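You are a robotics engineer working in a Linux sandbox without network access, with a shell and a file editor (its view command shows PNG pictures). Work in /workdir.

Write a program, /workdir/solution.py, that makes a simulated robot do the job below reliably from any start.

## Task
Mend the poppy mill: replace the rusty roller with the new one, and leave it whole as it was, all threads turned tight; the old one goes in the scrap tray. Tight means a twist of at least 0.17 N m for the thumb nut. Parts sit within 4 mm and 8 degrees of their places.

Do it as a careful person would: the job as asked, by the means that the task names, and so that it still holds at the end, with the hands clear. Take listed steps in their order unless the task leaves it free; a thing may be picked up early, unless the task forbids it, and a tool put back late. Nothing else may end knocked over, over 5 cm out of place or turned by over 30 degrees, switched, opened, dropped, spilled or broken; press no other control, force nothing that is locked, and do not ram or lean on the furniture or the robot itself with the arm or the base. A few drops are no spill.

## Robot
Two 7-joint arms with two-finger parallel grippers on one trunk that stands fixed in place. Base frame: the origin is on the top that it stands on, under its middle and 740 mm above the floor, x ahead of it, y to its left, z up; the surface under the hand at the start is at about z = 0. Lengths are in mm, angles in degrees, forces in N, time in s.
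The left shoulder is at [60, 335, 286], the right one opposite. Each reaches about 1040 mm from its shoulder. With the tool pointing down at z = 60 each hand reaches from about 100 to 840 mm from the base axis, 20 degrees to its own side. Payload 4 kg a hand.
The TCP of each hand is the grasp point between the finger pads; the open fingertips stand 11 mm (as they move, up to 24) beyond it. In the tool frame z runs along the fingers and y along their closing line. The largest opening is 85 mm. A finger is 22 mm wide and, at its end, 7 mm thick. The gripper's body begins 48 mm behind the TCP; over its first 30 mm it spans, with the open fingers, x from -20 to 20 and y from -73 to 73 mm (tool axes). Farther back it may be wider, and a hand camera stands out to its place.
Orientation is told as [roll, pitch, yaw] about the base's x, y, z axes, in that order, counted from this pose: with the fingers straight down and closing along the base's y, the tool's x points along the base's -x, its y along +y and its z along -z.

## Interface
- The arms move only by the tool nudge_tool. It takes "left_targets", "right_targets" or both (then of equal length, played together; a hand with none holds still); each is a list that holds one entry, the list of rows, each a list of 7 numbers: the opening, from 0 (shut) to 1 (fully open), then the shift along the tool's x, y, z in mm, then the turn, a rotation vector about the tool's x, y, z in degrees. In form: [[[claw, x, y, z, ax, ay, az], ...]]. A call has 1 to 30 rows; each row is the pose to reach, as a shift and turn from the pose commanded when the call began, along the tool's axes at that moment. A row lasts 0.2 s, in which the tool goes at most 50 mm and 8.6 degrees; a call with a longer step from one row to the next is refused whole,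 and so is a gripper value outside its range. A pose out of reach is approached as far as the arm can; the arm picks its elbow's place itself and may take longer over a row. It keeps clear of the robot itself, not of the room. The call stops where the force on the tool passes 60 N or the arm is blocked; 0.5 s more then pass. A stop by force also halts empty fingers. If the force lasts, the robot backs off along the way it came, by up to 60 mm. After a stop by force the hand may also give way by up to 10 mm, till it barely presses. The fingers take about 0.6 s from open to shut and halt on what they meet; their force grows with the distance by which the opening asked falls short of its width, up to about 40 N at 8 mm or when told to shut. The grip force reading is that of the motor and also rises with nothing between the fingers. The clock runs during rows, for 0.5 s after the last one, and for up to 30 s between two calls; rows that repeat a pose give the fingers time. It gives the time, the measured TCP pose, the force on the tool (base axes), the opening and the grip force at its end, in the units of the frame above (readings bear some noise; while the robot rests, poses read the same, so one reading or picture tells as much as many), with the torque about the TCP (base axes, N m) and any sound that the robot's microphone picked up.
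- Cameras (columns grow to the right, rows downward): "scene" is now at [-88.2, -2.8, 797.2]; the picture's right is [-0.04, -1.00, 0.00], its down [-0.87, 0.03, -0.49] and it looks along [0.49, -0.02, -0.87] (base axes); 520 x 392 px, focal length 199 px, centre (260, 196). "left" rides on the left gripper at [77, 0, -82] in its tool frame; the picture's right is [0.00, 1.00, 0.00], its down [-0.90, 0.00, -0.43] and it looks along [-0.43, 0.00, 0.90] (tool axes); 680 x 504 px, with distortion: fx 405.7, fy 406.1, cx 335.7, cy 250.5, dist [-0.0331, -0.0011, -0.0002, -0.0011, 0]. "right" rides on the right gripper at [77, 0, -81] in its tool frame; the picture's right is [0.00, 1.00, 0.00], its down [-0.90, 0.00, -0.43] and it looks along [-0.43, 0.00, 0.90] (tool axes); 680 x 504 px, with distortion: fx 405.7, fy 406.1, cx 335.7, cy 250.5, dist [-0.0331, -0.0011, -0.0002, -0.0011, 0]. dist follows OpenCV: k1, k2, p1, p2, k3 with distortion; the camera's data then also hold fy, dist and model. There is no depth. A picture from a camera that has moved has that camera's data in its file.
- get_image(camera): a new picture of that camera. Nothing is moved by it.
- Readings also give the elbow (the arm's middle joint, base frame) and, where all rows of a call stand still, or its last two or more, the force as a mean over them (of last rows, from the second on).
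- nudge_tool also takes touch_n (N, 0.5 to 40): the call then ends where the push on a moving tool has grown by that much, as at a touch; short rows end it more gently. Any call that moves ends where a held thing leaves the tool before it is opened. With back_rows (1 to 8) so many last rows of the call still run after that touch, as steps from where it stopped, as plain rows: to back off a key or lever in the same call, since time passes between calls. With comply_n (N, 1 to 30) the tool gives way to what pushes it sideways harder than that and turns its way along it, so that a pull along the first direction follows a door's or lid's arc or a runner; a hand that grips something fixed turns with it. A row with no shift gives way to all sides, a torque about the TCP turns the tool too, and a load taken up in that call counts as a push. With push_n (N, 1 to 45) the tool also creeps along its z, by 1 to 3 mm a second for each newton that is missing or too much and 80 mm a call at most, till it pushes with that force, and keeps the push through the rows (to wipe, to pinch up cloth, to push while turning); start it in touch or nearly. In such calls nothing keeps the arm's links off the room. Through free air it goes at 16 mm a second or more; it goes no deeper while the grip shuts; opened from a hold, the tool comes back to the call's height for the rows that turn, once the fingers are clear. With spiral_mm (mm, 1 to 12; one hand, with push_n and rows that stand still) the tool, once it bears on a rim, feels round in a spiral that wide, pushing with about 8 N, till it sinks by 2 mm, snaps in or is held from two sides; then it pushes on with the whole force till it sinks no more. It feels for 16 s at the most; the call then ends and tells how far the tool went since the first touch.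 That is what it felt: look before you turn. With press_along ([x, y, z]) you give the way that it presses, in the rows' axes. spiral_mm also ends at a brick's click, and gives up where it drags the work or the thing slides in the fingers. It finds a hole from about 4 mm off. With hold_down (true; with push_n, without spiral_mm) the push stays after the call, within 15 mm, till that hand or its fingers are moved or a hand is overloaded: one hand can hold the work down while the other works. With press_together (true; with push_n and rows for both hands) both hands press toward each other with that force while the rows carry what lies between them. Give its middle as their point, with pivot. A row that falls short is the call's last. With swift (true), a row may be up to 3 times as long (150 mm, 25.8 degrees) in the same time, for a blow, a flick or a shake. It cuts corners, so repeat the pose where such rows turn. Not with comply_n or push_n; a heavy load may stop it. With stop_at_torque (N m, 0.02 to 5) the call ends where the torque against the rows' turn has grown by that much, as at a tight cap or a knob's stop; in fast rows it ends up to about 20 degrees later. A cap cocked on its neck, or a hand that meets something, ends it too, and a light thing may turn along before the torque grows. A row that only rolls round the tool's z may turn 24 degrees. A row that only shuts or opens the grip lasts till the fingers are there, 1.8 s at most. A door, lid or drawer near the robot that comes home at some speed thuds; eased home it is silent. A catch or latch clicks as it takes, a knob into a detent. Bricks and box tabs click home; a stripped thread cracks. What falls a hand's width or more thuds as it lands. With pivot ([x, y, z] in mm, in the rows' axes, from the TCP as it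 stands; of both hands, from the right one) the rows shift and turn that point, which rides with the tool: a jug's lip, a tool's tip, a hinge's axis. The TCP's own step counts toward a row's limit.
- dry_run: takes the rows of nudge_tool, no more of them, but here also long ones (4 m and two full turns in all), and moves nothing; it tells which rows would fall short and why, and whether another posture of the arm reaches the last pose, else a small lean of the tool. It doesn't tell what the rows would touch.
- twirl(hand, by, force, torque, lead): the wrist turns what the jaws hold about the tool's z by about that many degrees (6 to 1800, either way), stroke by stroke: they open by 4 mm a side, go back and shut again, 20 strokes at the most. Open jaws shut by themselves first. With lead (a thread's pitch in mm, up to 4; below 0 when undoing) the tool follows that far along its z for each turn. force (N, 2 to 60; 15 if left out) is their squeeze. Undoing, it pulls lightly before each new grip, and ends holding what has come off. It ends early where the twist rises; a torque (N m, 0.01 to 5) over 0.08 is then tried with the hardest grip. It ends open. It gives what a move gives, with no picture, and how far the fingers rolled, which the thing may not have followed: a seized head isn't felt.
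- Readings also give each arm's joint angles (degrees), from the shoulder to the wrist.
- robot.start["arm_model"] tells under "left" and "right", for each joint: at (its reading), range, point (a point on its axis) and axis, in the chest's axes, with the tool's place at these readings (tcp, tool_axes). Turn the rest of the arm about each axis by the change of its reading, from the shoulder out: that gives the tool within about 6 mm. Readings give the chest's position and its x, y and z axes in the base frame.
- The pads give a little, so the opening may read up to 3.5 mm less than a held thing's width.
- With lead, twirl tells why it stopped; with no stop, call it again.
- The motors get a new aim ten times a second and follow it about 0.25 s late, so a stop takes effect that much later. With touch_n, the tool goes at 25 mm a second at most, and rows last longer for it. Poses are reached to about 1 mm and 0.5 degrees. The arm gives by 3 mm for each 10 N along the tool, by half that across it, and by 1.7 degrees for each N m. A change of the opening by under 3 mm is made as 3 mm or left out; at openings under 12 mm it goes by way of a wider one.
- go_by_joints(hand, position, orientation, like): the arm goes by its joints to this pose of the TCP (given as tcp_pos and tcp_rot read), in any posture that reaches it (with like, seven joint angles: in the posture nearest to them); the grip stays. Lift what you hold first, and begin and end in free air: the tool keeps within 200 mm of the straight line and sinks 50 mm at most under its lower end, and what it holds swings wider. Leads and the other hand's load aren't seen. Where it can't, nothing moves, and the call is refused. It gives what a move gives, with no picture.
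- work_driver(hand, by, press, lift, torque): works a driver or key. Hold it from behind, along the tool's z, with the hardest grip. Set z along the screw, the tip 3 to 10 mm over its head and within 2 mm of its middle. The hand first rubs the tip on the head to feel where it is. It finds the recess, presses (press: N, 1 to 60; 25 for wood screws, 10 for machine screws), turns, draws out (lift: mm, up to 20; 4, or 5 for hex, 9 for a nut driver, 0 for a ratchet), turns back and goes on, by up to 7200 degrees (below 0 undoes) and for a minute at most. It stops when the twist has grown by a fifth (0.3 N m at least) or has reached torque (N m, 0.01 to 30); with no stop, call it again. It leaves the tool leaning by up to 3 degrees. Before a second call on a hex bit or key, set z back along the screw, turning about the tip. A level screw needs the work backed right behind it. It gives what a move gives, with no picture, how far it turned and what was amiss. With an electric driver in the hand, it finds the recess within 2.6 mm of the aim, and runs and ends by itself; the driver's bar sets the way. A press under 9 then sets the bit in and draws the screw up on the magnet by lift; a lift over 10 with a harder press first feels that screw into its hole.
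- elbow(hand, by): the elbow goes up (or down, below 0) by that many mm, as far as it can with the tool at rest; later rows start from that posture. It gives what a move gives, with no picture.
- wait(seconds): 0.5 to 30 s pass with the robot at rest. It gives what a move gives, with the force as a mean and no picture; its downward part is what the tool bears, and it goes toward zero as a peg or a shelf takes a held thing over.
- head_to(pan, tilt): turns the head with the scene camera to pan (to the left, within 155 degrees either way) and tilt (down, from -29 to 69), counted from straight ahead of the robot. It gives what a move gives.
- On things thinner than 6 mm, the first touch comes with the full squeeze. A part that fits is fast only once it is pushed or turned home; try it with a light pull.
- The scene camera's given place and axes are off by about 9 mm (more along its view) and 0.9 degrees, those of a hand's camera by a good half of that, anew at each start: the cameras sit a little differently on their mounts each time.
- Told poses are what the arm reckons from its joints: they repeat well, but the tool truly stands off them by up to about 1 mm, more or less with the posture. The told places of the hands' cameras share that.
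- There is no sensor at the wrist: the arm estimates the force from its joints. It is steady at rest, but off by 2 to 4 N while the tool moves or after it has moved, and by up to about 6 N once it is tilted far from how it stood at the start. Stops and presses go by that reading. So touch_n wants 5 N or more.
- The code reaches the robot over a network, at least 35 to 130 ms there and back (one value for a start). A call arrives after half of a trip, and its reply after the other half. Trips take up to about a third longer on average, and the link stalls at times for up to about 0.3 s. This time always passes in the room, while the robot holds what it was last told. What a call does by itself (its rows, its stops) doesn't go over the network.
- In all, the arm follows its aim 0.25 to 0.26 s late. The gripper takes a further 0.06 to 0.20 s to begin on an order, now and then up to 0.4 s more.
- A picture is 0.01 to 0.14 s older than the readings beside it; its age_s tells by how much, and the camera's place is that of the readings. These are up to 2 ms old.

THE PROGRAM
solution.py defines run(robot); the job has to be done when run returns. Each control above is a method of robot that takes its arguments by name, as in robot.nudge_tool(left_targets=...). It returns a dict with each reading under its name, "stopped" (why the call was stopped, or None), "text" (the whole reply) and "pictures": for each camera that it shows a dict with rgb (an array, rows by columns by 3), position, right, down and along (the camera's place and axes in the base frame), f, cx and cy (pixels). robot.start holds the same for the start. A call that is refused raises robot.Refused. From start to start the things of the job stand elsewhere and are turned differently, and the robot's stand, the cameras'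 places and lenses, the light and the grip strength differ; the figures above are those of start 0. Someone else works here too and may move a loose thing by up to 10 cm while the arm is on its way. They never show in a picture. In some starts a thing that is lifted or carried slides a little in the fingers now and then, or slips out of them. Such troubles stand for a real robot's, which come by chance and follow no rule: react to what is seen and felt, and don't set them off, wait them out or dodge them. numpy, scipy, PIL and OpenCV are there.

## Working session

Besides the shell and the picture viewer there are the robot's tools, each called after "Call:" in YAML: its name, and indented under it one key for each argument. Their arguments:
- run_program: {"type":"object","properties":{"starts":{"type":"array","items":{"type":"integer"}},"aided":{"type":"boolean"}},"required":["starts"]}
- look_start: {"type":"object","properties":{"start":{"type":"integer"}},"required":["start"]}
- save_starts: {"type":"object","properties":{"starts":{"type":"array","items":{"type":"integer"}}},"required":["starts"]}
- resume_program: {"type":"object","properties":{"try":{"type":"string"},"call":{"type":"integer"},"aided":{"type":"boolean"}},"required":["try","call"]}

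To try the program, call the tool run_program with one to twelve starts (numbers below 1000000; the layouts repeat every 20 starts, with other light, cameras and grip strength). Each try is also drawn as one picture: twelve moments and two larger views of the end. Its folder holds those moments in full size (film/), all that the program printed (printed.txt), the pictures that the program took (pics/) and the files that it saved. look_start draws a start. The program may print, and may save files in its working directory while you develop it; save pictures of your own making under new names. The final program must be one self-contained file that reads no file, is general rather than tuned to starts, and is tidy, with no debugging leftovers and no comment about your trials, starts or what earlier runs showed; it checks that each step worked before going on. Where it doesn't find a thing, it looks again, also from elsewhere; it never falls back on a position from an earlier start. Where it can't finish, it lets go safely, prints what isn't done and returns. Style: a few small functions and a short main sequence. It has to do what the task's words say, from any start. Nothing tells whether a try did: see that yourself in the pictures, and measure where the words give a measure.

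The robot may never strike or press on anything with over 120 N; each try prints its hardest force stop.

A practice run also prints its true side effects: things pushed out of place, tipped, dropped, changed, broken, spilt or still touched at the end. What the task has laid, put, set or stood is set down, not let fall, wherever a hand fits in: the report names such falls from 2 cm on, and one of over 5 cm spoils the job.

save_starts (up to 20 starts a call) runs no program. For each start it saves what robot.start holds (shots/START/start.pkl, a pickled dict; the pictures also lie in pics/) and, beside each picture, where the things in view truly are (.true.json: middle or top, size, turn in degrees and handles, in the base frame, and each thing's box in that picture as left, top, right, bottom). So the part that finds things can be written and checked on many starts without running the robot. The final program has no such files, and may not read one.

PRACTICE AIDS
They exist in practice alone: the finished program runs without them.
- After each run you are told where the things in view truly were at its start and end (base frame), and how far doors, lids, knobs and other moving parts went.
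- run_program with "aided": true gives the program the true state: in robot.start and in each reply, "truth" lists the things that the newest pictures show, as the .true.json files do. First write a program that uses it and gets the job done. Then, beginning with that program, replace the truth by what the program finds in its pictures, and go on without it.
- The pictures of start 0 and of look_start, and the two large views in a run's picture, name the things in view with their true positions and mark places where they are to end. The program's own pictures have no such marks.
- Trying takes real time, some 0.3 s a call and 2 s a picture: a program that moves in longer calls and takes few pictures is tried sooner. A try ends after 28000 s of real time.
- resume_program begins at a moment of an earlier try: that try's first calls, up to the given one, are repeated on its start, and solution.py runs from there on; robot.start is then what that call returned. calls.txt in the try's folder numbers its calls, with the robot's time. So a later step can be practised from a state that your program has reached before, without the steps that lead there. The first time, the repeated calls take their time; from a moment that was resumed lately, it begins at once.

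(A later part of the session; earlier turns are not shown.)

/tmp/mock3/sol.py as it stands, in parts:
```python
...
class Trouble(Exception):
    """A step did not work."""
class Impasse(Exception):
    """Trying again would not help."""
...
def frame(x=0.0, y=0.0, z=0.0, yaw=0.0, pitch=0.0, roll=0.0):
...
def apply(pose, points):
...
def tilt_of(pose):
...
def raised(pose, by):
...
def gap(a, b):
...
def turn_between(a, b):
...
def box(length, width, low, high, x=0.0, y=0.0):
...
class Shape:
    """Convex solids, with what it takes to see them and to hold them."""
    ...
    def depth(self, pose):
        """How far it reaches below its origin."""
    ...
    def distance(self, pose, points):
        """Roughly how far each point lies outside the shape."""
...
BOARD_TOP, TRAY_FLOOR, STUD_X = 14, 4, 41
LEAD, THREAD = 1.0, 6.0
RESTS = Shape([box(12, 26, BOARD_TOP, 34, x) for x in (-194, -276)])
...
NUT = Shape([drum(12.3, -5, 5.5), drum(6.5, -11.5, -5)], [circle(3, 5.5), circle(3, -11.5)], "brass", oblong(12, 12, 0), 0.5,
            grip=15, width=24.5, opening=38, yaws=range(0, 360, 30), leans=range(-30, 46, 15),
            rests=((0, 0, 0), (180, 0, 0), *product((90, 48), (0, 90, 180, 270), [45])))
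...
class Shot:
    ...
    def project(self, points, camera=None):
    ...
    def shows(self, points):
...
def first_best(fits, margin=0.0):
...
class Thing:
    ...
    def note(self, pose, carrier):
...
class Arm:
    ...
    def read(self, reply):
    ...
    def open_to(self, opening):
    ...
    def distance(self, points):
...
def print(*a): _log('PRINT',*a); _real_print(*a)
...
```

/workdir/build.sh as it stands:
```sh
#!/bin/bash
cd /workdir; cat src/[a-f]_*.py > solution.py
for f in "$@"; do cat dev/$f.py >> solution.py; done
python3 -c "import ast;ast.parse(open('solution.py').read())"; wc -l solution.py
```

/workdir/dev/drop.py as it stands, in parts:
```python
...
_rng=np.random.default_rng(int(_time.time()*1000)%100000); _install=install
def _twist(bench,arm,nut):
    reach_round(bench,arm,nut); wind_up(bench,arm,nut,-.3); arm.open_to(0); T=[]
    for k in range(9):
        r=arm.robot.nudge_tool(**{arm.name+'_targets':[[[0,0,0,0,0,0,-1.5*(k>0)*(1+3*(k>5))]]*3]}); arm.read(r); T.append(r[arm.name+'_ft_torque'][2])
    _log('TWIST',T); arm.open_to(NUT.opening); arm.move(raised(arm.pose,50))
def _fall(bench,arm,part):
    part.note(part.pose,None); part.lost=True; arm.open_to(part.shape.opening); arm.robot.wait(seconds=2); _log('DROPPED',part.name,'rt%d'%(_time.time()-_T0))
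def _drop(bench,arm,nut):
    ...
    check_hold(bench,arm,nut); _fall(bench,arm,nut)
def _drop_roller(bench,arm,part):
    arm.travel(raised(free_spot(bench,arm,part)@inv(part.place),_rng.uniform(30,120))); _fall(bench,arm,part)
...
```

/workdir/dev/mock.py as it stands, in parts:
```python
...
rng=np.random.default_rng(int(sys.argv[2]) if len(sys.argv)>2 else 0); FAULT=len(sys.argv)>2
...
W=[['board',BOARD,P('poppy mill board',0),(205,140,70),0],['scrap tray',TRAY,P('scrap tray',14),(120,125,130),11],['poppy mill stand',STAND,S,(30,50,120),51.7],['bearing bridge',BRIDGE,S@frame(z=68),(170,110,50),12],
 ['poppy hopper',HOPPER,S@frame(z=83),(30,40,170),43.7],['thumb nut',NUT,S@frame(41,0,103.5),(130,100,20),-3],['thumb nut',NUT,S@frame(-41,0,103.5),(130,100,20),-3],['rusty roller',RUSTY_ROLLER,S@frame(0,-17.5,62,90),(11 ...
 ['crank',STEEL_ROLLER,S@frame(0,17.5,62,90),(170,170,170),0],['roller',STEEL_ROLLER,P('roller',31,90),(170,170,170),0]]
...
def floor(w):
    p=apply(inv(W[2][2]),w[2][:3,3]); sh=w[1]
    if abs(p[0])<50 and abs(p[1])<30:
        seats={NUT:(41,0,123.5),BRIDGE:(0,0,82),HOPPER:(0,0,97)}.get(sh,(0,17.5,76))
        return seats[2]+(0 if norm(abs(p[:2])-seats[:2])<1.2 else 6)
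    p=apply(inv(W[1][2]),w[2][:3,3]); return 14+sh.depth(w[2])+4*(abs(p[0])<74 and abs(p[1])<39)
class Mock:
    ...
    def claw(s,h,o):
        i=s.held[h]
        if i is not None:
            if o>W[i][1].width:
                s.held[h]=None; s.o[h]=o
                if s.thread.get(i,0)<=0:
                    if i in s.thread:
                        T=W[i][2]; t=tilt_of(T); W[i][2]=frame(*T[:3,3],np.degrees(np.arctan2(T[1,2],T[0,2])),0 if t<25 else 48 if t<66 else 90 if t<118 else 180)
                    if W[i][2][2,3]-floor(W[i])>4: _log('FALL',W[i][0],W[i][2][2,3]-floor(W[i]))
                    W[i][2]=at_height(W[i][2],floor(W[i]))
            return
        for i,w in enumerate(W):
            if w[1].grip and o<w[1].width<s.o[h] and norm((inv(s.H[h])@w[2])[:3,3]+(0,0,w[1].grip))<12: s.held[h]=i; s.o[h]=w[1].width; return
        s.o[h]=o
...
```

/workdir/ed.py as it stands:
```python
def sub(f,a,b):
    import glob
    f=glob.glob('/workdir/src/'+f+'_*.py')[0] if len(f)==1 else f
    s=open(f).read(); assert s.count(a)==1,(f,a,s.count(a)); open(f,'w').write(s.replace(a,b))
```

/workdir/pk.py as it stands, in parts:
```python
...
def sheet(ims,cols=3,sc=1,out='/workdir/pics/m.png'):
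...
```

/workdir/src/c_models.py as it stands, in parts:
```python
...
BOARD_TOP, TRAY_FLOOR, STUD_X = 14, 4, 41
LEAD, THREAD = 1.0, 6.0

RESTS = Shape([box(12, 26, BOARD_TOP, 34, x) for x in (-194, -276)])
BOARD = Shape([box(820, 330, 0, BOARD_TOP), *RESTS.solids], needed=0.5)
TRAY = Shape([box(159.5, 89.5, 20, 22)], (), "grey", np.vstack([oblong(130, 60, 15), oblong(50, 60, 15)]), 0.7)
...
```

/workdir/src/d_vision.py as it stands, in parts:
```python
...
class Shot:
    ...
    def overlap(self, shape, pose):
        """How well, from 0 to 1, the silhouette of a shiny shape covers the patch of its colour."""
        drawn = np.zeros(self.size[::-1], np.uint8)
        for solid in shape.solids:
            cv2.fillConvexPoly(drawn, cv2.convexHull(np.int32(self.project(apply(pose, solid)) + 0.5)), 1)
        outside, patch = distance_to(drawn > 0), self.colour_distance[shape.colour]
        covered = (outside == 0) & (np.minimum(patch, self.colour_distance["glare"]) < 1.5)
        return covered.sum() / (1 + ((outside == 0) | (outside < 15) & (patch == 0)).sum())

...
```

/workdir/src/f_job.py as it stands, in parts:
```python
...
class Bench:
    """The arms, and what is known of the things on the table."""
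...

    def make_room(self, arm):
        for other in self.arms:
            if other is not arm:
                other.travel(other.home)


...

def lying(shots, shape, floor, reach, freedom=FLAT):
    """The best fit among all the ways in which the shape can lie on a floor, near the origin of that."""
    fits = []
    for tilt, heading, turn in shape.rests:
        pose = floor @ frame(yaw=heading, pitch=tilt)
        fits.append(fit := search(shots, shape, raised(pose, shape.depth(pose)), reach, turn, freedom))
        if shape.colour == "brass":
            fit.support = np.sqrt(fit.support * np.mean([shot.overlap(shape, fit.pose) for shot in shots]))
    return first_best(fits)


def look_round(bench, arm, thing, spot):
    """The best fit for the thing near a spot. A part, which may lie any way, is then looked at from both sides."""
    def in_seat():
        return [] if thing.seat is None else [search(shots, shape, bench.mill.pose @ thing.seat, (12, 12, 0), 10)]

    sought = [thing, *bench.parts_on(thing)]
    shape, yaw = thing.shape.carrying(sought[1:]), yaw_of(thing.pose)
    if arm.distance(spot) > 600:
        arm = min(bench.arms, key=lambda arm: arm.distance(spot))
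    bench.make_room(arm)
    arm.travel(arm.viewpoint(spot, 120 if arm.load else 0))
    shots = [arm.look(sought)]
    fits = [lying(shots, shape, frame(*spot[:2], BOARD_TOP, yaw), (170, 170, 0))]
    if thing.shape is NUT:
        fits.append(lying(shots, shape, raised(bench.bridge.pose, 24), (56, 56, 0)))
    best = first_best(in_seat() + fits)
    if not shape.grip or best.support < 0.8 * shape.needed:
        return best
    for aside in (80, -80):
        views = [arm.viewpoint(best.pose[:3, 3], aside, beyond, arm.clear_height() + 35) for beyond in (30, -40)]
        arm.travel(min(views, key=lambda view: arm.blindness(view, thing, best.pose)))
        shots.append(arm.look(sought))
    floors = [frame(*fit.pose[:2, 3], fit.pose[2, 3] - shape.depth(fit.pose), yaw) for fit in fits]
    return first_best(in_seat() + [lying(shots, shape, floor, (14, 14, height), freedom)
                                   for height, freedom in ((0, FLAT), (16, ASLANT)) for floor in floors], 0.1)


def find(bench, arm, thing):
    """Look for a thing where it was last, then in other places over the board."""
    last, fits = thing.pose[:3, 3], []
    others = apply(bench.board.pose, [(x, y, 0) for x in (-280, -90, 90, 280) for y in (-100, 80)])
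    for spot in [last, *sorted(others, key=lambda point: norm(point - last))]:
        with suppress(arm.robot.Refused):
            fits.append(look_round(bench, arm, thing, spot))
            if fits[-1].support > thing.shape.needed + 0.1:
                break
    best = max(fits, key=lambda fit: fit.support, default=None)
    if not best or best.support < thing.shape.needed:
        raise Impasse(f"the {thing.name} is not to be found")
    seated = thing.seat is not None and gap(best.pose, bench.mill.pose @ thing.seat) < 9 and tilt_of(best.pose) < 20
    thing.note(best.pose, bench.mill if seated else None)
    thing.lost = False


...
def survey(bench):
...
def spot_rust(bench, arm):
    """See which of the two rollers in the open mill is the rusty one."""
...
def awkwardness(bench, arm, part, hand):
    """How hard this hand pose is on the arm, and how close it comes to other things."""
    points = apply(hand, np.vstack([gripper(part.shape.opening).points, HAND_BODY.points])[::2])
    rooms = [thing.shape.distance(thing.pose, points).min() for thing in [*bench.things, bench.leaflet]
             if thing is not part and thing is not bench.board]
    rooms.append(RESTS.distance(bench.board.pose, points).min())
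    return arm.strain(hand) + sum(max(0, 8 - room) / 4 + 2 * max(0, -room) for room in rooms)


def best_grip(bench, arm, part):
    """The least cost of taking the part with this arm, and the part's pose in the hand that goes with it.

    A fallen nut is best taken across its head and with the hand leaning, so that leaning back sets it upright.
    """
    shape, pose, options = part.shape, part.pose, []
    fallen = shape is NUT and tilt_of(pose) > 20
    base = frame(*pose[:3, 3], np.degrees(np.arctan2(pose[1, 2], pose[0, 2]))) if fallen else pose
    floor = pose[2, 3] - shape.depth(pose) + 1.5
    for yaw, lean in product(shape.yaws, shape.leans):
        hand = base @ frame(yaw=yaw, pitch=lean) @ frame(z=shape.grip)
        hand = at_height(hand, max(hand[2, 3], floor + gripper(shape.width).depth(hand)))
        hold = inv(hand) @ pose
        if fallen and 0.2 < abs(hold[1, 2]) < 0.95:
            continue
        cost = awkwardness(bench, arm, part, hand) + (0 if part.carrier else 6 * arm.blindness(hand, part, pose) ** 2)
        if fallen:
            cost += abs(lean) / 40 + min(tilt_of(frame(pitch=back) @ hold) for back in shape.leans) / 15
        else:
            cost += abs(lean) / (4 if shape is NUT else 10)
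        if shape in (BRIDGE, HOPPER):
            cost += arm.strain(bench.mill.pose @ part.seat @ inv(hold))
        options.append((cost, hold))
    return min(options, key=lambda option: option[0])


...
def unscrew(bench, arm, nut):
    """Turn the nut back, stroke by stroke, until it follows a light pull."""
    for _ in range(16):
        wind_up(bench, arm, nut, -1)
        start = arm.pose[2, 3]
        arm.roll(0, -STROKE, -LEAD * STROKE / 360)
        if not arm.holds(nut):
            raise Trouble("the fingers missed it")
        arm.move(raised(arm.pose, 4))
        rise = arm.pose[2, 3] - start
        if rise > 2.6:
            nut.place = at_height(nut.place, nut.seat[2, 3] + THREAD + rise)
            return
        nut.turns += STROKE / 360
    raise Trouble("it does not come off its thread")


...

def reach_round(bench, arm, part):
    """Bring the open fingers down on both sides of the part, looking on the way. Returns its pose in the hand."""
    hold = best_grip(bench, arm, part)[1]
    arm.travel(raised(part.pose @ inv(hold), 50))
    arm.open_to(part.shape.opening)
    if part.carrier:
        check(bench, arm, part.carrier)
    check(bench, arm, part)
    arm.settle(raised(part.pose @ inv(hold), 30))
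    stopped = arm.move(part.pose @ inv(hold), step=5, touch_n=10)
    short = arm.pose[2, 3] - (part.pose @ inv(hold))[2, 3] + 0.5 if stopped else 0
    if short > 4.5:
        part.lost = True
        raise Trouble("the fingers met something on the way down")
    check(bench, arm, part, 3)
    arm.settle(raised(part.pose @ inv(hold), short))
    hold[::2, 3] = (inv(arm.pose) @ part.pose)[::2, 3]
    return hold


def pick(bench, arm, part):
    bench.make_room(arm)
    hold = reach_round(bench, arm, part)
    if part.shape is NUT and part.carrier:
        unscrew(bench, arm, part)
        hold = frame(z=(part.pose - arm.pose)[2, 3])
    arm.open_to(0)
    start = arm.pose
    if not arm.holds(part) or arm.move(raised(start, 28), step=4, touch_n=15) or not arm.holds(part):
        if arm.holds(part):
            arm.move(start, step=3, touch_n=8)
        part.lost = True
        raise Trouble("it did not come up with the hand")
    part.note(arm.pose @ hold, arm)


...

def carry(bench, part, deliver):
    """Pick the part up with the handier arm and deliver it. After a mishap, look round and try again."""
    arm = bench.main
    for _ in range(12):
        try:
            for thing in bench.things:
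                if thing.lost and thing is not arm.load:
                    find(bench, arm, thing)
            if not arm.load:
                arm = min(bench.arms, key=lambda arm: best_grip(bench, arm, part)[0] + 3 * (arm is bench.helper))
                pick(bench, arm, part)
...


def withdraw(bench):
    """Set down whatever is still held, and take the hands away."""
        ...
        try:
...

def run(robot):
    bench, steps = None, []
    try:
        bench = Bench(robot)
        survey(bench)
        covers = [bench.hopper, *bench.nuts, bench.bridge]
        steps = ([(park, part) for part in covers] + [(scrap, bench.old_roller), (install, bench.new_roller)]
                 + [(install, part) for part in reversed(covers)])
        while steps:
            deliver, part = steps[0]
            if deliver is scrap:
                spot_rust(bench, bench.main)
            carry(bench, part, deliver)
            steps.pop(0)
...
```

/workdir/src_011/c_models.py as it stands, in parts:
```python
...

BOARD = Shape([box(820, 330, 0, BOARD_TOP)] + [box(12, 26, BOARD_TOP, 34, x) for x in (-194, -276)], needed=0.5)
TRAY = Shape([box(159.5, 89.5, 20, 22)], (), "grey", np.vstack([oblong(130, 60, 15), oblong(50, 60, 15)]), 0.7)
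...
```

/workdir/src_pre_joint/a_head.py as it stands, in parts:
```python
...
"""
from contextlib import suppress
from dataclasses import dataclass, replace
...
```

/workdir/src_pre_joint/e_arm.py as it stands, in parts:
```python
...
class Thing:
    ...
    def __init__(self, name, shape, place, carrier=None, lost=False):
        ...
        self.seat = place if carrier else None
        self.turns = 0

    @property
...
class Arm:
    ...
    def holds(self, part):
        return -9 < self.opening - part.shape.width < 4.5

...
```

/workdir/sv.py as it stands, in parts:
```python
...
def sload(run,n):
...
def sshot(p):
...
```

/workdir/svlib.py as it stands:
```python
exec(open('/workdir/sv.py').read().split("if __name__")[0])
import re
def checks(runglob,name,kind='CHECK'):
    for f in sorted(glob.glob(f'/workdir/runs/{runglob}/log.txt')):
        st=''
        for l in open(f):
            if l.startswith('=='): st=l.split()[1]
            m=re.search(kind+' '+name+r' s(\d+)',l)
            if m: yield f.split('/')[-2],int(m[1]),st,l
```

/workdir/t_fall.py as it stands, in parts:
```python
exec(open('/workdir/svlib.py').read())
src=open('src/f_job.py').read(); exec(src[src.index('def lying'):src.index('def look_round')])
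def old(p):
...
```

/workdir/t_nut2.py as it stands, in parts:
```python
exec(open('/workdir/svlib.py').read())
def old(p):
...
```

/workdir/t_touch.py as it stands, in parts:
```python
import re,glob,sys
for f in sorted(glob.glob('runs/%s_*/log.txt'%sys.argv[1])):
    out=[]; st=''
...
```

```bash
cd /workdir && cat t_touch.py; for r in 010 011 012; do python3 t_touch.py $r | cut -c1-230; done; grep -h "left the tool" runs/01[012]_*/log.txt -H | sed 's/runs\///; s/\/log.txt//' | sed -E 's/ \| .* o / o /; s/ F .*(stopped|the held)/ \1/' | cut -c1-220
```

```text
import re,glob,sys
for f in sorted(glob.glob('runs/%s_*/log.txt'%sys.argv[1])):
    out=[]; st=''
    for l in open(f):
        if l.startswith('=='):
            w=l.split(); st=w[1]
            if st in('park','scrap','install'): out.append(' '+{'park':'p','scrap':'s','install':'I'}[st]+w[-2][0].upper())
        m=re.search(r'n2\d\[0.0 .*\]t > \S+ \S+ (\S+)',l)
        if m: out.append('%.0f'%float(m[1])+('' if 'stopped' in l else '!')+',')
        m=re.search(r'\]ps > \S+ \S+ (\S+)',l)
        if m: out.append('~%.0f,'%float(m[1]))
    print(f[14:-8],''.join(out).replace(', ',' '))
200  pH98,
201  pH97 pN44 pN44 pB47,
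202  pH97 pN44 pN pN pN pN pN39 pB47,
203  pH97 pN pN43 pN44 pB47,
204  pH97 pN44 pN pN44 pB46,
205  pH97 pN44 pN46! pB47,
206  pH97 pN44 pN44 pB46,
207  pH98 pN45 pN pN pN pN pN pN47,
210  pH98 pN44 pN46 pB46,
212  pH102 pN40 pN pN57,55 pN53,54 pN55,56 pN54,56 pN54,53,54,
214  pH97 pN44! pN44 pB46,
218  pH98 pN45 pN44 pB46,
208  pH97 pN44 pN45 pB52 sR67 IR109 IB114 IN142 IN pN50 IN142 IH180,
209  pH97 pN44 pN44 pB47 sR66 IR108 IB115 IN142 IN142 IN142 IH189,~181,
211  pH98 pN45 pN44 pB47 sR66 IR110 IB114 IN142 IN142 IN143 IH181,
213  pH98 pN44 pN44 pB47 sR68 IR109 IB114 IN142 IN141 IH189,~180,
215  pH104,
216  pH98 pN46 pN44 pB52 sR72 IR109 IB114 IN pN44 IN pN
217  pH97 pN pN44 pN44 pB46 sR72 IR108 IB114 IN142 IN141 IN146,~141 IN142 IN142,
219  pH97 pN45 pN46 pB46 sR67 IR109 IB115 IN149,~144,
220  pH97 pN45 pN44 pB47 sR67 IR109 IB115 IN143 IN pN44 IN pN46 IN pN44 IN pN44 IN pN44 IN142 IH188,~180,
223  pH98 pN44 pN44 pB46 sR70 IR110 IB113 IN142 IN143 IN141 IH181,
232  pH97 pN44 pN45 pB46 sR67 IR109 IB115 IN142 IN142 IH180,
238  pH104 pN44 pN43 pB53 sR66 IR109 IB113 IN142 IN142 IH pH107,107,118,
300  pH97 pN39 pN41 IN150,
301  pH98,
302  pH97,
304  pH97,
306  pH97,
307  pH97 pN39,
310  pH98,
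312  pH97 pN43 pN pN38 pN38 IN137,
315  pH100,
319  pH98 pN44 pN pN39,
011_start215:#107 t242 r n9[0.0 0.1 0.1 -28.0 -0.0 0.0 -0.0]t > 255.4 3.0 167.4 o 0.0 the held thing left the tool; the commanded pose is now the measured one
011_start216:#315 t584 r go_by > 397.6 -94.4 210.9 o 0.0 the held thing left the tool; the commanded pose is now the measured one
011_start217:#112 t256 r go_by > 453.5 -98.6 215.5 o 0.0 the held thing left the tool; the commanded pose is now the measured one
011_start219:#167 t382 r n9[0.0 -0.1 -0.0 -28.0 -0.0 0.0 -0.0]t > 374.1 81.0 174.5 o 0.0 the held thing left the tool; the commanded pose is now the measured one
012_start312:#266 t620 r n5[0.0 -71.2 0.4 -122.3 -0.0 0.0 -0.0] > 417.5 47.4 203.1 o 0.0 the held thing left the tool; the commanded pose is now the measured one
012_start319:#201 t431 r n5[0.0 -70.9 0.2 -123.8 -0.0 0.0 -0.0] > 448.8 -267.6 213.5 o 0.0 the held thing left the tool; the commanded pose is now the measured one
```

```bash
cd /workdir && for r in 011/215 011/219 011/216 011/217 012/312 012/319; do echo $r; python3 lv.py $r 'left the tool' 4 0 | cut -c1-125; done; python3 lv.py 012/300 'install thumb|n2.\[0.0.*\]t > .* 15[0-9]\.' 6 8 -1 | cut -c1-170
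```

```text
011/215
#103 r c0.4 z0 r230 > 255.2 3.2 145.4 y125 o38.5 F 1 -1 2 
#104 r c0.4 z4 > 255.3 2.4 142.3 y125 o38.5 F 1 1 2 
#105 r c0.0 z-1 r-230 > 257.7 1.8 144.3 y-5 o24.8 F 0 -6 1 
#106 r c0.0 z-4 > 255.9 3.4 146.5 y-5 o24.8 F 2 -1 2 
#107 r c0.0 z-28t > 255.4 3.0 167.4 y-5 o0.0 F 0 -1 0 the held thing left the tool; the commanded pose is now the measured on
011/219
#163 r c0.4 z0 r230 > 374.7 80.9 146.2 y118 o38.4 F -1 0 0 
#164 r c0.4 z4 > 374.9 81.0 142.0 y118 o38.4 F 0 1 -1 
#165 r c0.0 z-1 r-230 > 375.1 81.2 142.3 y-12 o24.9 F -1 0 -1 
#166 r c0.0 z-4 > 374.6 81.0 145.7 y-12 o24.9 F 2 0 -2 
#167 r c0.0 z-28t > 374.1 81.0 174.5 y-12 o0.0 F 0 0 -1 the held thing left the tool; the commanded pose is now the measured 
011/216
   CHECK nut s54 0.59/0.59/0.82* at 279.6 -63.9 168.2 -108.7 5.3 -1.2 moved -1.6 0.1 1.7 0 ERR -1.4 0.1 1.7
PRINT The nut: it has slid in the fingers
== park nut rt1336
#314 r c0.0 z-13 > 279.1 -64.8 209.4 y-109 o24.0 F 0 -1 -1 
#315 r go_by > 397.6 -94.4 210.9 y-139 o0.0 F 1 0 -1 J 36 20 2 101 -2 60 8 heard: thud stopped (right hand): the held thing l
011/217
#109 r c0.0 z-28t > 349.9 -201.1 174.1 y-41 o24.8 F 0 -1 0 
== park nut rt514
#110 r c0.0 z-41 > 349.7 -200.4 214.6 y-40 o24.8 F 1 -1 1 
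#111 r c0.0 z0 r115 > 349.7 -200.5 214.7 y-155 o24.8 F 1 0 0 
#112 r go_by > 453.5 -98.6 215.5 y-150 o0.0 F 0 0 1 J 35 25 6 92 -3 63 2 heard: thud stopped (right hand): the held thing lef
012/312
#263 r c0.4 z0 > 418.1 46.4 42.7 y0,-30,-31 o38.4 F 0 1 -1 
#264 r c0.0 z0 > 418.0 46.4 42.6 y0,-30,-31 o24.9 F 0 1 -1 
#265 r c0.0 z-24t > 418.1 46.6 70.8 y0,-30,-31 o24.9 F 1 -1 0 
== park nut rt1659
#266 r c0.0 z-122 > 417.5 47.4 203.1 y0,-30,-31 o0.0 F 0 0 -1 the held thing left the tool; the commanded pose is now the mea
012/319
#198 r c0.4 z1 > 448.5 -267.4 42.4 y0,-30,92 o38.5 F 0 0 0 
#199 r c0.0 z0 > 448.5 -267.5 42.4 y0,-30,92 o24.5 F 0 0 0 
#200 r c0.0 z-24t > 448.4 -266.6 69.6 y0,-30,92 o24.5 F 0 -1 -1 
== park nut rt1234
#201 r c0.0 z-124 > 448.8 -267.6 213.5 y0,-30,92 o0.0 F 1 0 0 heard: thud the held thing left the tool; the commanded pose is
#257 r c0.4 z-0 > 291.7 -10.1 139.0 y-112 o38.3 F -2 -2 0 
#258 r c0.4 z0 r128 > 290.9 -9.2 138.3 y120 o38.3 F 0 0 1 
#259 r c0.4 z1 > 291.3 -10.6 137.2 y120 o38.3 F -1 0 0 
#260 r c0.0 z-1 r-230 > 292.9 -10.1 137.5 y-10 o24.4 F 0 3 1 
#261 r c0.0 z-4 > 292.2 -10.6 141.9 y-10 o24.4 F 0 0 2 
#262 r c0.0 z-28t > 291.4 -11.1 169.5 y-10 o24.1 F -2 0 -1 
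== install nut rt1690
#263 r c0.0 z-42 > 291.2 -10.6 211.8 y-10 o24.1 F 0 0 1 
#264 r c0.0 z0 r115 > 291.8 -10.7 211.8 y-126 o24.1 F 2 -1 1 
#265 r go_by > 291.2 -9.6 211.3 y-111 o24.1 F -1 -1 0 J 53 18 -1 104 0 58 15
#266 r c0.0 z19 > 291.3 -10.4 192.9 y-111 o24.1 F 0 2 2 
   CHECK nut s49 55 at 290.8 -10.6 166.2 -110.6 0.1 0 moved 0.4 -0.4 -13 0 ERR 1.9 -0.6 -2.8
   CHECK mill s50 81 at 305.6 28 14 -110.2 0 0 moved 0.4 0.1 0 0.5 ERR 0.2 -0.4 -0.3
#269 r c0.0 z15 > 291.3 -10.2 177.7 y-110 o24.1 F -1 1 0 
#270 r c0.0 z34t > 291.5 -11.0 150.5 y-110 o24.1 F 0 -1 2 TOUCH
```

```bash
cd /workdir
cat > tv.py <<'E'
# crops round the loose nut (truth): python3 tv.py 012/301:28 ...  (r=mm half size)
exec(open('/workdir/svlib.py').read())
ims=[]; R=70
for a in sys.argv[1:]:
    if a[:2]=='r=': R=int(a[2:]); continue
    run,n=a.split(':'); p=sload(run.replace('/','_start'),n); s=sshot(p); o=[T for nm,T,h,l,c in p['things'] if not h and nm=='thumb nut'][0]
    T=[t for t in p['truth'] if t['name']=='thumb nut' and norm(t['centre']-o[:3,3])>10]
    c=np.array(T[0]['centre']) if T else [T for nm,T,h,l,c in p['things'] if h][0][:3,3]; r=int(R*405/norm(c-s.eye))
    ims.append(cv2.resize(gam(cv2.getRectSubPix(p['rgb'],(2*r,2*r),tuple(s.project(c))),.7),(260,260),interpolation=cv2.INTER_CUBIC))
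sheet(ims,5)
E
python3 tv.py 012/301:27 012/307:63 012/310:45 012/306:43 012/306:44 012/319:50 012/319:51 012/312:36 012/312:37 012/304:27; python3 lv.py 012/306 'met something' 5 0 | cut -c1-150;  python3 lv.py 012/319 'met something' 3 0 | cut -c1-150; python3 lv.py 012/312 'met something' 3 0 | cut -c1-150; grep -h "FIND thumb" runs/012_start30[14]/log.txt | head -2 | cut -c1-600
```

```text
   CHECK nut s44 62 at 511.8 -255.9 12.4 -41.1 89.4 73.6 moved 0 0.6 0.1 0 ERR -0.3 -0.3 -1.2
#205 r c0.4 z15 > 502.4 -252.3 57.3 y0,45,156 o38.4 F 2 -1 2 
#206 r c0.4 z-0 > 502.3 -250.2 56.4 y-0,45,155 o38.4 F 1 -1 2 
#207 r c0.4 z0 > 502.3 -251.6 57.5 y0,45,156 o38.4 F 2 -1 1 
#208 r c0.4 z22t > 503.7 -252.2 33.9 y-0,45,155 o38.0 F 3 -1 2 TOUCH
PRINT The nut: the fingers met something on the way down
   CHECK nut s51 62 at 519.1 -55 12.9 -74.8 87.3 11.2 moved 0 -0.1 0.8 -0.2 ERR -0.5 0 0.6
#278 r c0.4 z13 > 508.5 -55.7 57.7 y-0,45,-176 o38.1 F 2 2 3 
#279 r c0.4 z22t > 510.0 -55.0 42.1 y-1,45,-177 o38.1 F 2 1 2 TOUCH
PRINT The nut: the fingers met something on the way down
   CHECK nut s37 57 at 488.2 -111.9 11.9 143.9 89.3 -126.9 moved 0 1.1 0 0 ERR 0.1 0.1 0
#185 r c0.4 z19 > 492.0 -112.0 58.0 y-0,15,1 o38.1 F 0 -1 -2 
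#186 r c0.4 z29t > 491.7 -111.9 32.8 y0,15,1 o38.1 F 0 -4 -1 TOUCH
PRINT The nut: the fingers met something on the way down
   FIND thumb nut s49 1:12/90 1:50/48 10 10 3:08/48 3:39/48 3:09/62 3:45/48 1:30/90 1:48/48 12 05 3:12/90 3:35/48 3:14/94 3:43/48 1:00/0 1:62/90 38 18 3:00/0 3:41/48 3:00/3 3:46/46 1:43/48 1:49/48 11 09 3:23/48 3:34/90 3:23/2 3:42/47 1:17/90 1:60/90 00 05 3:13/90 3:43/48 3:10/90 3:45/49 1:00/0 1:00/0 00 1:09/90 1:00/0 13 1:40/90 1:55/0 00 04 3:14/90 3:49/48 3:16/88 3:47/176 1:00/0 1:51/48 00 04 3:00/0 3:37/48 3:00/3 3:29/98 at 320.7 -15.6 164.1 -120.1 0.0 0.0 moved 0.0 -0.0 0.0 0.0 ERR -7.1 -43.3 64.1 tilt0/131 cpu221.4
   FIND thumb nut s49 1:79/90 1:41/90 10 04 3:35/90 3:23/48 3:34/89 3:36/4 1:39/48 1:48/90 10 08 3:26/48 3:59/90 3:26/53 3:64/38 1:87/90 1:23/90 07 06 3:38/90 3:16/48 3:38/90 3:08/92 1:00/0 1:45/48 00 03 3:15/90 3:56/48 3:04/90 3:60/94 1:44/90 1:00/0 12 06 3:33/48 3:10/48 3:40/47 3:00/0 1:00/0 1:49/0 12 06 3:04/180 3:51/48 3:05/4 3:56/177 1:62/48 1:00/0 15 08 3:25/90 3:00/0 3:27/84 3:00/0 1:00/0 1:00/0 00 1:00/0 1:00/0 00 at 382.2 -36.0 118.3 0.0 90.0 23.2 moved -72.7 -42.3 -26.8 26.6  cpu185.2
```

View /workdir/pics/m.png

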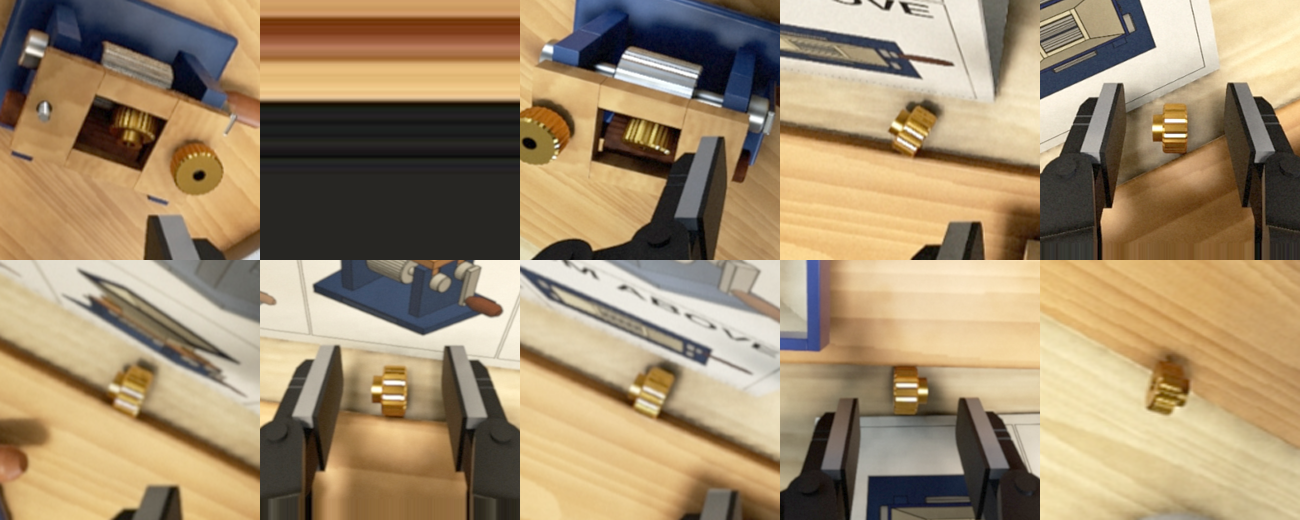

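```bash
cd /workdir && rm -rf src_pre_joint && cp -r src src_012 && python3 - <<'E'
from ed import sub
sub('a','from contextlib import','from collections import Counter\nfrom contextlib import')
sub('c','''RESTS = Shape([box(12, 26, BOARD_TOP, 34, x) for x in (-194, -276)])
BOARD = Shape([box(820, 330, 0, BOARD_TOP), *RESTS.solids], needed=0.5)''','''BOARD = Shape([box(820, 330, 0, BOARD_TOP)] + [box(12, 26, BOARD_TOP, 34, x) for x in (-194, -276)], needed=0.5)''')
sub('c','LEAD, THREAD = 1.0, 6.0\n','LEAD, THREAD = 1.0, 6.0\nON_ROLLERS = frame(z=85)\n')
sub('e','''        self.turns = 0
''','''        self.done = None    # the last step that was finished with it
        self.turns = 0      # by which it is short of being tight
        self.misses = []    # the poses from which a hand failed to take it
''')
sub('e','return -9 < self.opening - part.shape.width < 4.5','return 0.35 * part.shape.width < self.opening < part.shape.width + 4.5')
sub('d','''        drawn = np.zeros(self.size[::-1], np.uint8)
''','''        if not self.shows(pose[None, :3, 3])[0]:
            return 0
        drawn = np.zeros(self.size[::-1], np.uint8)
''')
sub('f','''    def make_room(self, arm):
''','''    def arm_for(self, point, usual):
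        """The arm that can best look at a point, with the other one out of its way."""
        arm = min(self.arms, key=lambda arm: max(abs(arm.distance(point) - 440), 160) + 10 * (arm is not usual))
        self.make_room(arm)
        return arm

    def make_room(self, arm):
''')
sub('f','''    if arm.distance(spot) > 600:
        arm = min(bench.arms, key=lambda arm: arm.distance(spot))
    bench.make_room(arm)
''','''    arm = bench.arm_for(spot, arm)
''')
sub('f','''        fits.append(lying(shots, shape, raised(bench.bridge.pose, 24), (56, 56, 0)))
''','''        fits.append(lying(shots, shape, raised(bench.mill.pose, 92 if bench.bridge.carrier else 74), (56, 56, 0)))
''')
sub('f','''    for aside in (80, -80):
''','''    arm = bench.arm_for(best.pose[:3, 3], arm)
    for aside in (80, -80):
''')
sub('f','''    floors = [frame(*fit.pose[:2, 3], fit.pose[2, 3] - shape.depth(fit.pose), yaw) for fit in fits]
''','''    floors = [frame(*fit.pose[:2, 3], fit.pose[2, 3] - shape.depth(fit.pose), yaw)
              for fit in fits if fit.support > 0.7 * best.support]
''')
sub('f','''    best = max(fits, key=lambda fit: fit.support, default=None)
    if not best or best.support < thing.shape.needed:
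        raise Impasse(f"the {thing.name} is not to be found")
    seated = thing.seat is not None and gap(best.pose, bench.mill.pose @ thing.seat) < 9 and tilt_of(best.pose) < 20
    thing.note(best.pose, bench.mill if seated else None)
''','''    if any(fit.support > thing.shape.needed for fit in fits):
        pose = first_best(fits).pose
    elif thing.shape is NUT and bench.bridge.carrier:
        pose = bench.mill.pose @ ON_ROLLERS     # the one place that is still to be looked at
    else:
        raise Impasse(f"the {thing.name} is not to be found")
    seated = thing.seat is not None and gap(pose, bench.mill.pose @ thing.seat) < 9 and tilt_of(pose) < 20
    thing.note(pose, bench.mill if seated else None)
''')
sub('f','''    rooms = [thing.shape.distance(thing.pose, points).min() for thing in [*bench.things, bench.leaflet]
             if thing is not part and thing is not bench.board]
    rooms.append(RESTS.distance(bench.board.pose, points).min())
''','''    rooms = [thing.shape.distance(thing.pose, points).min() for thing in [*bench.things, bench.leaflet]
             if thing is not part]
''')
sub('f','''        if fallen:
            cost += abs(lean) / 40''','''        cost += sum(2 for miss in part.misses if gap(hand, miss) < 25 and norm(turn_between(hand, miss)) < 10)
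        if fallen:
            cost += abs(lean) / 40''')
s=open('src/f_job.py').read()
i=s.index('def carry('); j=s.index('def withdraw'); k=s.index('def run(')
s=s[:i]+'''# ---------------------------------------------------------------- the job

def to_do(bench):
    """The steps that are left. A nut that has dropped through the bridge is fetched once the mill is open."""
    covers = [bench.hopper, *bench.nuts, bench.bridge]
    trapped = [nut for nut in bench.nuts if gap(nut.pose, bench.mill.pose @ ON_ROLLERS) < 16]
    steps = [(scrap, bench.old_roller)] + [(install, part) for part in [bench.new_roller, *reversed(covers)]]
    if trapped or bench.old_roller.done is not scrap:
        steps = [(park, part) for part in sorted(covers, key=trapped.count)] + steps
    return [(deliver, part) for deliver, part in steps if part.done is not deliver]


def take_step(bench):
    """Find what has gone astray, pick the next part up with the handier arm, and deliver it."""
    arm = next((arm for arm in bench.arms if arm.load), bench.main)
    for thing in bench.things:
        if thing.lost and thing is not arm.load:
            find(bench, arm, thing)
    deliver, part = to_do(bench)[0]
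    if deliver is scrap and part.carrier is bench.mill:
        spot_rust(bench, arm)
    if not arm.load:
        arm = min(bench.arms, key=lambda arm: best_grip(bench, arm, part)[0] + 3 * (arm is bench.helper))
        pick(bench, arm, part)
    askew = part.lost or part.shape is NUT and tilt_of(part.place) > 5
    if arm.load is not part or askew and deliver is install:
        deliver, part = park, arm.load
    deliver(bench, arm, part)
    part.done = deliver


def mend(robot, bench):
    tries = Counter()
    while steps := to_do(bench):
        deliver, part = step = steps[0]
        tries[step] += 1
        if tries[step] > 12:
            raise Impasse(f"too many mishaps with the {part.name}")
        try:
            take_step(bench)
        except (Trouble, robot.Refused) as trouble:
            print(f"On the way to {deliver.__name__} the {part.name}: {trouble}")


'''+s[j:k]+'''def run(robot):
    bench = None
    try:
        bench = Bench(robot)
        survey(bench)
        mend(robot, bench)
        print("The mill is mended, and the rusty roller is in the scrap tray.")
    except (Trouble, Impasse, robot.Refused) as trouble:
        undone = [f"{deliver.__name__} the {part.name}" for deliver, part in to_do(bench)] if bench else ["all of it"]
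        print(f"Stopped: {trouble}. Not done: {', '.join(undone)}.")
    if bench:
        withdraw(bench)
'''
open('src/f_job.py','w').write(s)
sub('f','''    if short > 4.5:
        part.lost = True
        raise Trouble("the fingers met something on the way down")
''','''    if short > 4.5:
        raise missed(arm, part, "the fingers met something on the way down")
''')
sub('f','''        part.lost = True
        raise Trouble("it did not come up with the hand")
    part.note(arm.pose @ hold, arm)
''','''        raise missed(arm, part, "it did not come up with the hand")
    part.note(arm.pose @ hold, arm)
''')
sub('f','''    hold = reach_round(bench, arm, part)
    if part.shape is NUT and part.carrier:''','''    hold, part.done = reach_round(bench, arm, part), None
    if part.shape is NUT and part.carrier:''')
sub('f','''def reach_round(bench, arm, part):
''','''def missed(arm, part, reason):
    """Take note of a grip that failed, and make a Trouble of it."""
    part.misses.append(arm.pose)
    part.lost = True
    return Trouble(reason)


def reach_round(bench, arm, part):
''')
sub('f','''            print(f"On the way to {deliver.__name__} the {part.name}: {trouble}")
''','''            print(f"On the way to {deliver.__name__} the {part.name}: {trouble}")
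            for arm in bench.arms:
                if not arm.load:
                    arm.open_to(max(arm.asked, part.shape.opening))
''')
sub('f','raise Trouble("the fingers missed it")','raise missed(arm, nut, "the fingers missed it")')
E
python3 - <<'E'
s=open('/workdir/dev/drop.py').read()
s=s[:s.index('def _twist')]+s[s.index('def _fall'):s.index('def _drop_roller')]+'''_park=park; _left=[2]
def park(bench,arm,part):
    if part.shape is NUT and tilt_of(part.place)<5 and _left[0]==2: _left[0]-=1; _drop(bench,arm,part); raise Trouble('dev drop')
    return _park(bench,arm,part)
def install(bench,arm,part):
    if part.shape is NUT and _left[0]>0 and _time.time()-_T0<1900: _left[0]-=1; _drop(bench,arm,part); raise Trouble('dev drop')
    return _install(bench,arm,part)
_LIMIT=3300
'''
open('/workdir/dev/drop.py','w').write(s)
s=open('/workdir/dev/mock.py').read()
s=s.replace("""    if abs(p[0])<50 and abs(p[1])<30:
""","""    if sh is NUT and norm(p[:2])<9: return 88+sh.depth(w[2])
    if abs(p[0])<50 and abs(p[1])<30:
""").replace("""                    if W[i][2][2,3]-floor(W[i])>4:""","""                    if 'X' in os.environ and i in s.thread and W[i][2][2,3]>140: W[i][2]=W[2][2]@frame(3,1,100,rng.uniform(0,360),rng.choice([0,48,90,180]))
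                    if W[i][2][2,3]-floor(W[i])>4:""")
open('/workdir/dev/mock.py','w').write(s)
E
cd /workdir; (X=drop timeout 570 python3 dev/mock.py 3 > /tmp/m3.out 2>&1 &); timeout 570 python3 dev/mock.py 1 12 > /tmp/m2.out 2>&1; for i in $(seq 100); do grep -q END /tmp/m3.out && break; [ $SECONDS -gt 560 ] && break; sleep 4; done; cut -c1-250 /tmp/m2.out /tmp/m3.out; grep "^==" /tmp/mock3/log.txt | sed 's/== //; s/ rt.*//; s/thumb //' | tr '\n' ';'
```

```text
On the way to park the thumb nut: it did not come up with the hand
On the way to park the thumb nut: it did not come up with the hand
On the way to park the thumb nut: it did not come up with the hand
On the way to install the thumb nut: the thumb nut is not where it was
On the way to install the thumb nut: the thumb nut is not where it was
The mill is mended, and the rusty roller is in the scrap tray.
1 END [('bridge', '-0 -0 68 0'), ('hopper', '-0 0 83 -0'), ('mb nut', '41 0 104 61'), ('mb nut', '-41 0 104 61'), ('roller', '0 -17 62 90')] rusty 0 0 21 90
calibrate;calibrate;pick hopper;park hopper;pick nut;pick nut;park nut;pick bridge;park bridge;pick nut;
```

```bash
cd /workdir; for i in $(seq 130); do grep -q END /tmp/m3.out && break; sleep 3; done; cut -c1-250 /tmp/m3.out; grep "^==\|FIND thumb\|PRINT" /tmp/mock3/log.txt | sed 's/== //; s/thumb //' | cut -c1-420 | tail -22
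```

```text
On the way to park the thumb nut: dev drop
On the way to park the thumb nut: the thumb nut is not where it was
On the way to install the thumb nut: dev drop
The mill is mended, and the rusty roller is in the scrap tray.
3 END [('bridge', '-0 -0 68 -0'), ('hopper', '-0 -0 83 -0'), ('mb nut', '41 -0 104 -30'), ('mb nut', '-41 0 104 69'), ('roller', '-0 -17 62 90')] rusty 0 0 21 90
pick bridge rt209
install bridge rt210
pick nut rt213
PRINT On the way to install the nut: dev drop
   FIND nut s91 1:00/0 1:00/0 14 1:00/0 1:00/0 07 1:00/0 1:00/0 08 1:00/0 1:00/0 16 1:30/90 1:00/0 12 1:00/0 1:00/0 00 1:00/0 1:00/0 00 1:12/48 1:00/0 00 1:00/0 1:00/0 00 at 335.0 -66.9 99.0 -69.0 0.0 0.0 moved 20.3 38.7 -61.9 60.0 ERR 3.2 -0.7 -0.5 tilt0/0 cpu31.4
pick bridge rt246
park bridge rt248
pick nut rt249
park nut rt250
pick bridge rt251
install bridge rt251
pick nut rt254
install nut rt255
screw_down nut rt256
pick nut rt260
park nut rt261
pick nut rt262
install nut rt263
screw_down nut rt264
pick hopper rt267
install hopper rt268
PRINT The mill is mended, and the rusty roller is in the scrap tray.
```

```bash
cd /workdir && python3 - <<'E'
from ed import sub
sub('f','''def to_do(bench):
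''','''def trapped(bench, part):
    return part.shape is NUT and gap(part.pose, bench.mill.pose @ ON_ROLLERS) < 16


def to_do(bench):
''')
sub('f','''    trapped = [nut for nut in bench.nuts if gap(nut.pose, bench.mill.pose @ ON_ROLLERS) < 16]
''','')
sub('f','''    if trapped or bench.old_roller.done is not scrap:
        steps = [(park, part) for part in sorted(covers, key=trapped.count)] + steps
''','''    if bench.old_roller.done is not scrap or any(trapped(bench, nut) for nut in bench.nuts):
        steps = [(park, part) for part in sorted(covers, key=lambda part: trapped(bench, part))] + steps
''')
sub('f','''    if deliver is scrap and part.carrier is bench.mill:
''','''    if trapped(bench, part):
        find(bench, arm, part)
    if deliver is scrap and part.carrier is bench.mill:
''')
sub('f','    if short > 4.5:','    if short > (7 if part.shape is NUT else 4.5):')
E
cat > t_fp.py <<'E'
exec(open('/workdir/svlib.py').read())
src=open('src/f_job.py').read(); exec(src[src.index('def lying'):src.index('def look_round')])
for run in sys.argv[1:]:
    o=[]
    for n in range(27,62,3):
        try: p=sload('012_start'+run,n)
        except IndexError: continue
        H=[T for nm,T,h,l,c in p['things'] if h and nm=='thumb nut']
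        if not H or p['hand'][2,3]<170: continue
        s=sshot(p); M=[T for nm,T,h,l,c in p['things'] if nm=='mill'][0]; O=[T for nm,T,h,l,c in p['things'] if not h and nm=='thumb nut'][0]
        tt=[t for t in p['truth'] if t['name']=='thumb nut' and norm(t['centre']-O[:3,3])>12]
        c=apply(p['hand'],(30,0,0)); f=first_best([lying([s],NUT,frame(*c[:2],14),(170,170,0)),lying([s],NUT,raised(M,92),(56,56,0))])
        ok=tt and norm(f.pose[:2,3]-tt[0]['centre'][:2])<20
        o.append('s%d:%02.0f%s'%(n,100*f.support,'T' if ok else 'o' if gap(f.pose,O)<30 else ''))
    print(run,*o,flush=True)
E
python3 t_fp.py 302 304 315 301 > /tmp/a & python3 t_fp.py 307 310 306 319 > /tmp/b; wait; cat /tmp/a /tmp/b
```

```text
302 s27:32o s30:41o s33:35o s39:43 s42:38 s45:36o s48:36o s51:54o s57:39 s60:45o
304 s27:81T s30:42 s33:87T s36:38o s39:44 s42:35o s45:48T s48:00 s51:33o s54:68T s57:40o s60:22
315 s27:41o s30:38 s33:25 s36:41 s39:44o s42:35 s45:26o s48:39o s51:38 s54:41o s60:40
301 s27:49T s30:43T s33:61T s36:47T s39:61T s42:00 s45:40T s48:40T
307 s27:68T s30:73T s33:83T s36:92T s42:55T s45:51T s48:55T s51:70T s54:67T s57:00 s60:64TTraceback (most recent call last):
  File "/workdir/t_fp.py", line 10, in <module>
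    s=sshot(p); M=[T for nm,T,h,l,c in p['things'] if nm=='mill'][0]; O=[T for nm,T,h,l,c in p['things'] if not h and nm=='thumb nut'][0]
                                                                        ~~~~~~~~~~~~~~~~~~~~~~~~~~~~~~~~~~~~~~~~~~~~~~~~~~~~~~~~~~~~~~^^^
IndexError: list index out of range
```

```bash
cd /workdir && timeout 400 python3 dev/mock.py 9 | cut -c1-250; ./build.sh trace
```

```text
The mill is mended, and the rusty roller is in the scrap tray.
9 END [('bridge', '-0 0 68 -0'), ('hopper', '-0 0 83 0'), ('mb nut', '41 0 104 110'), ('mb nut', '-41 0 104 110'), ('roller', '0 -17 62 90')] rusty -0 0 21 90
1134 solution.py
```

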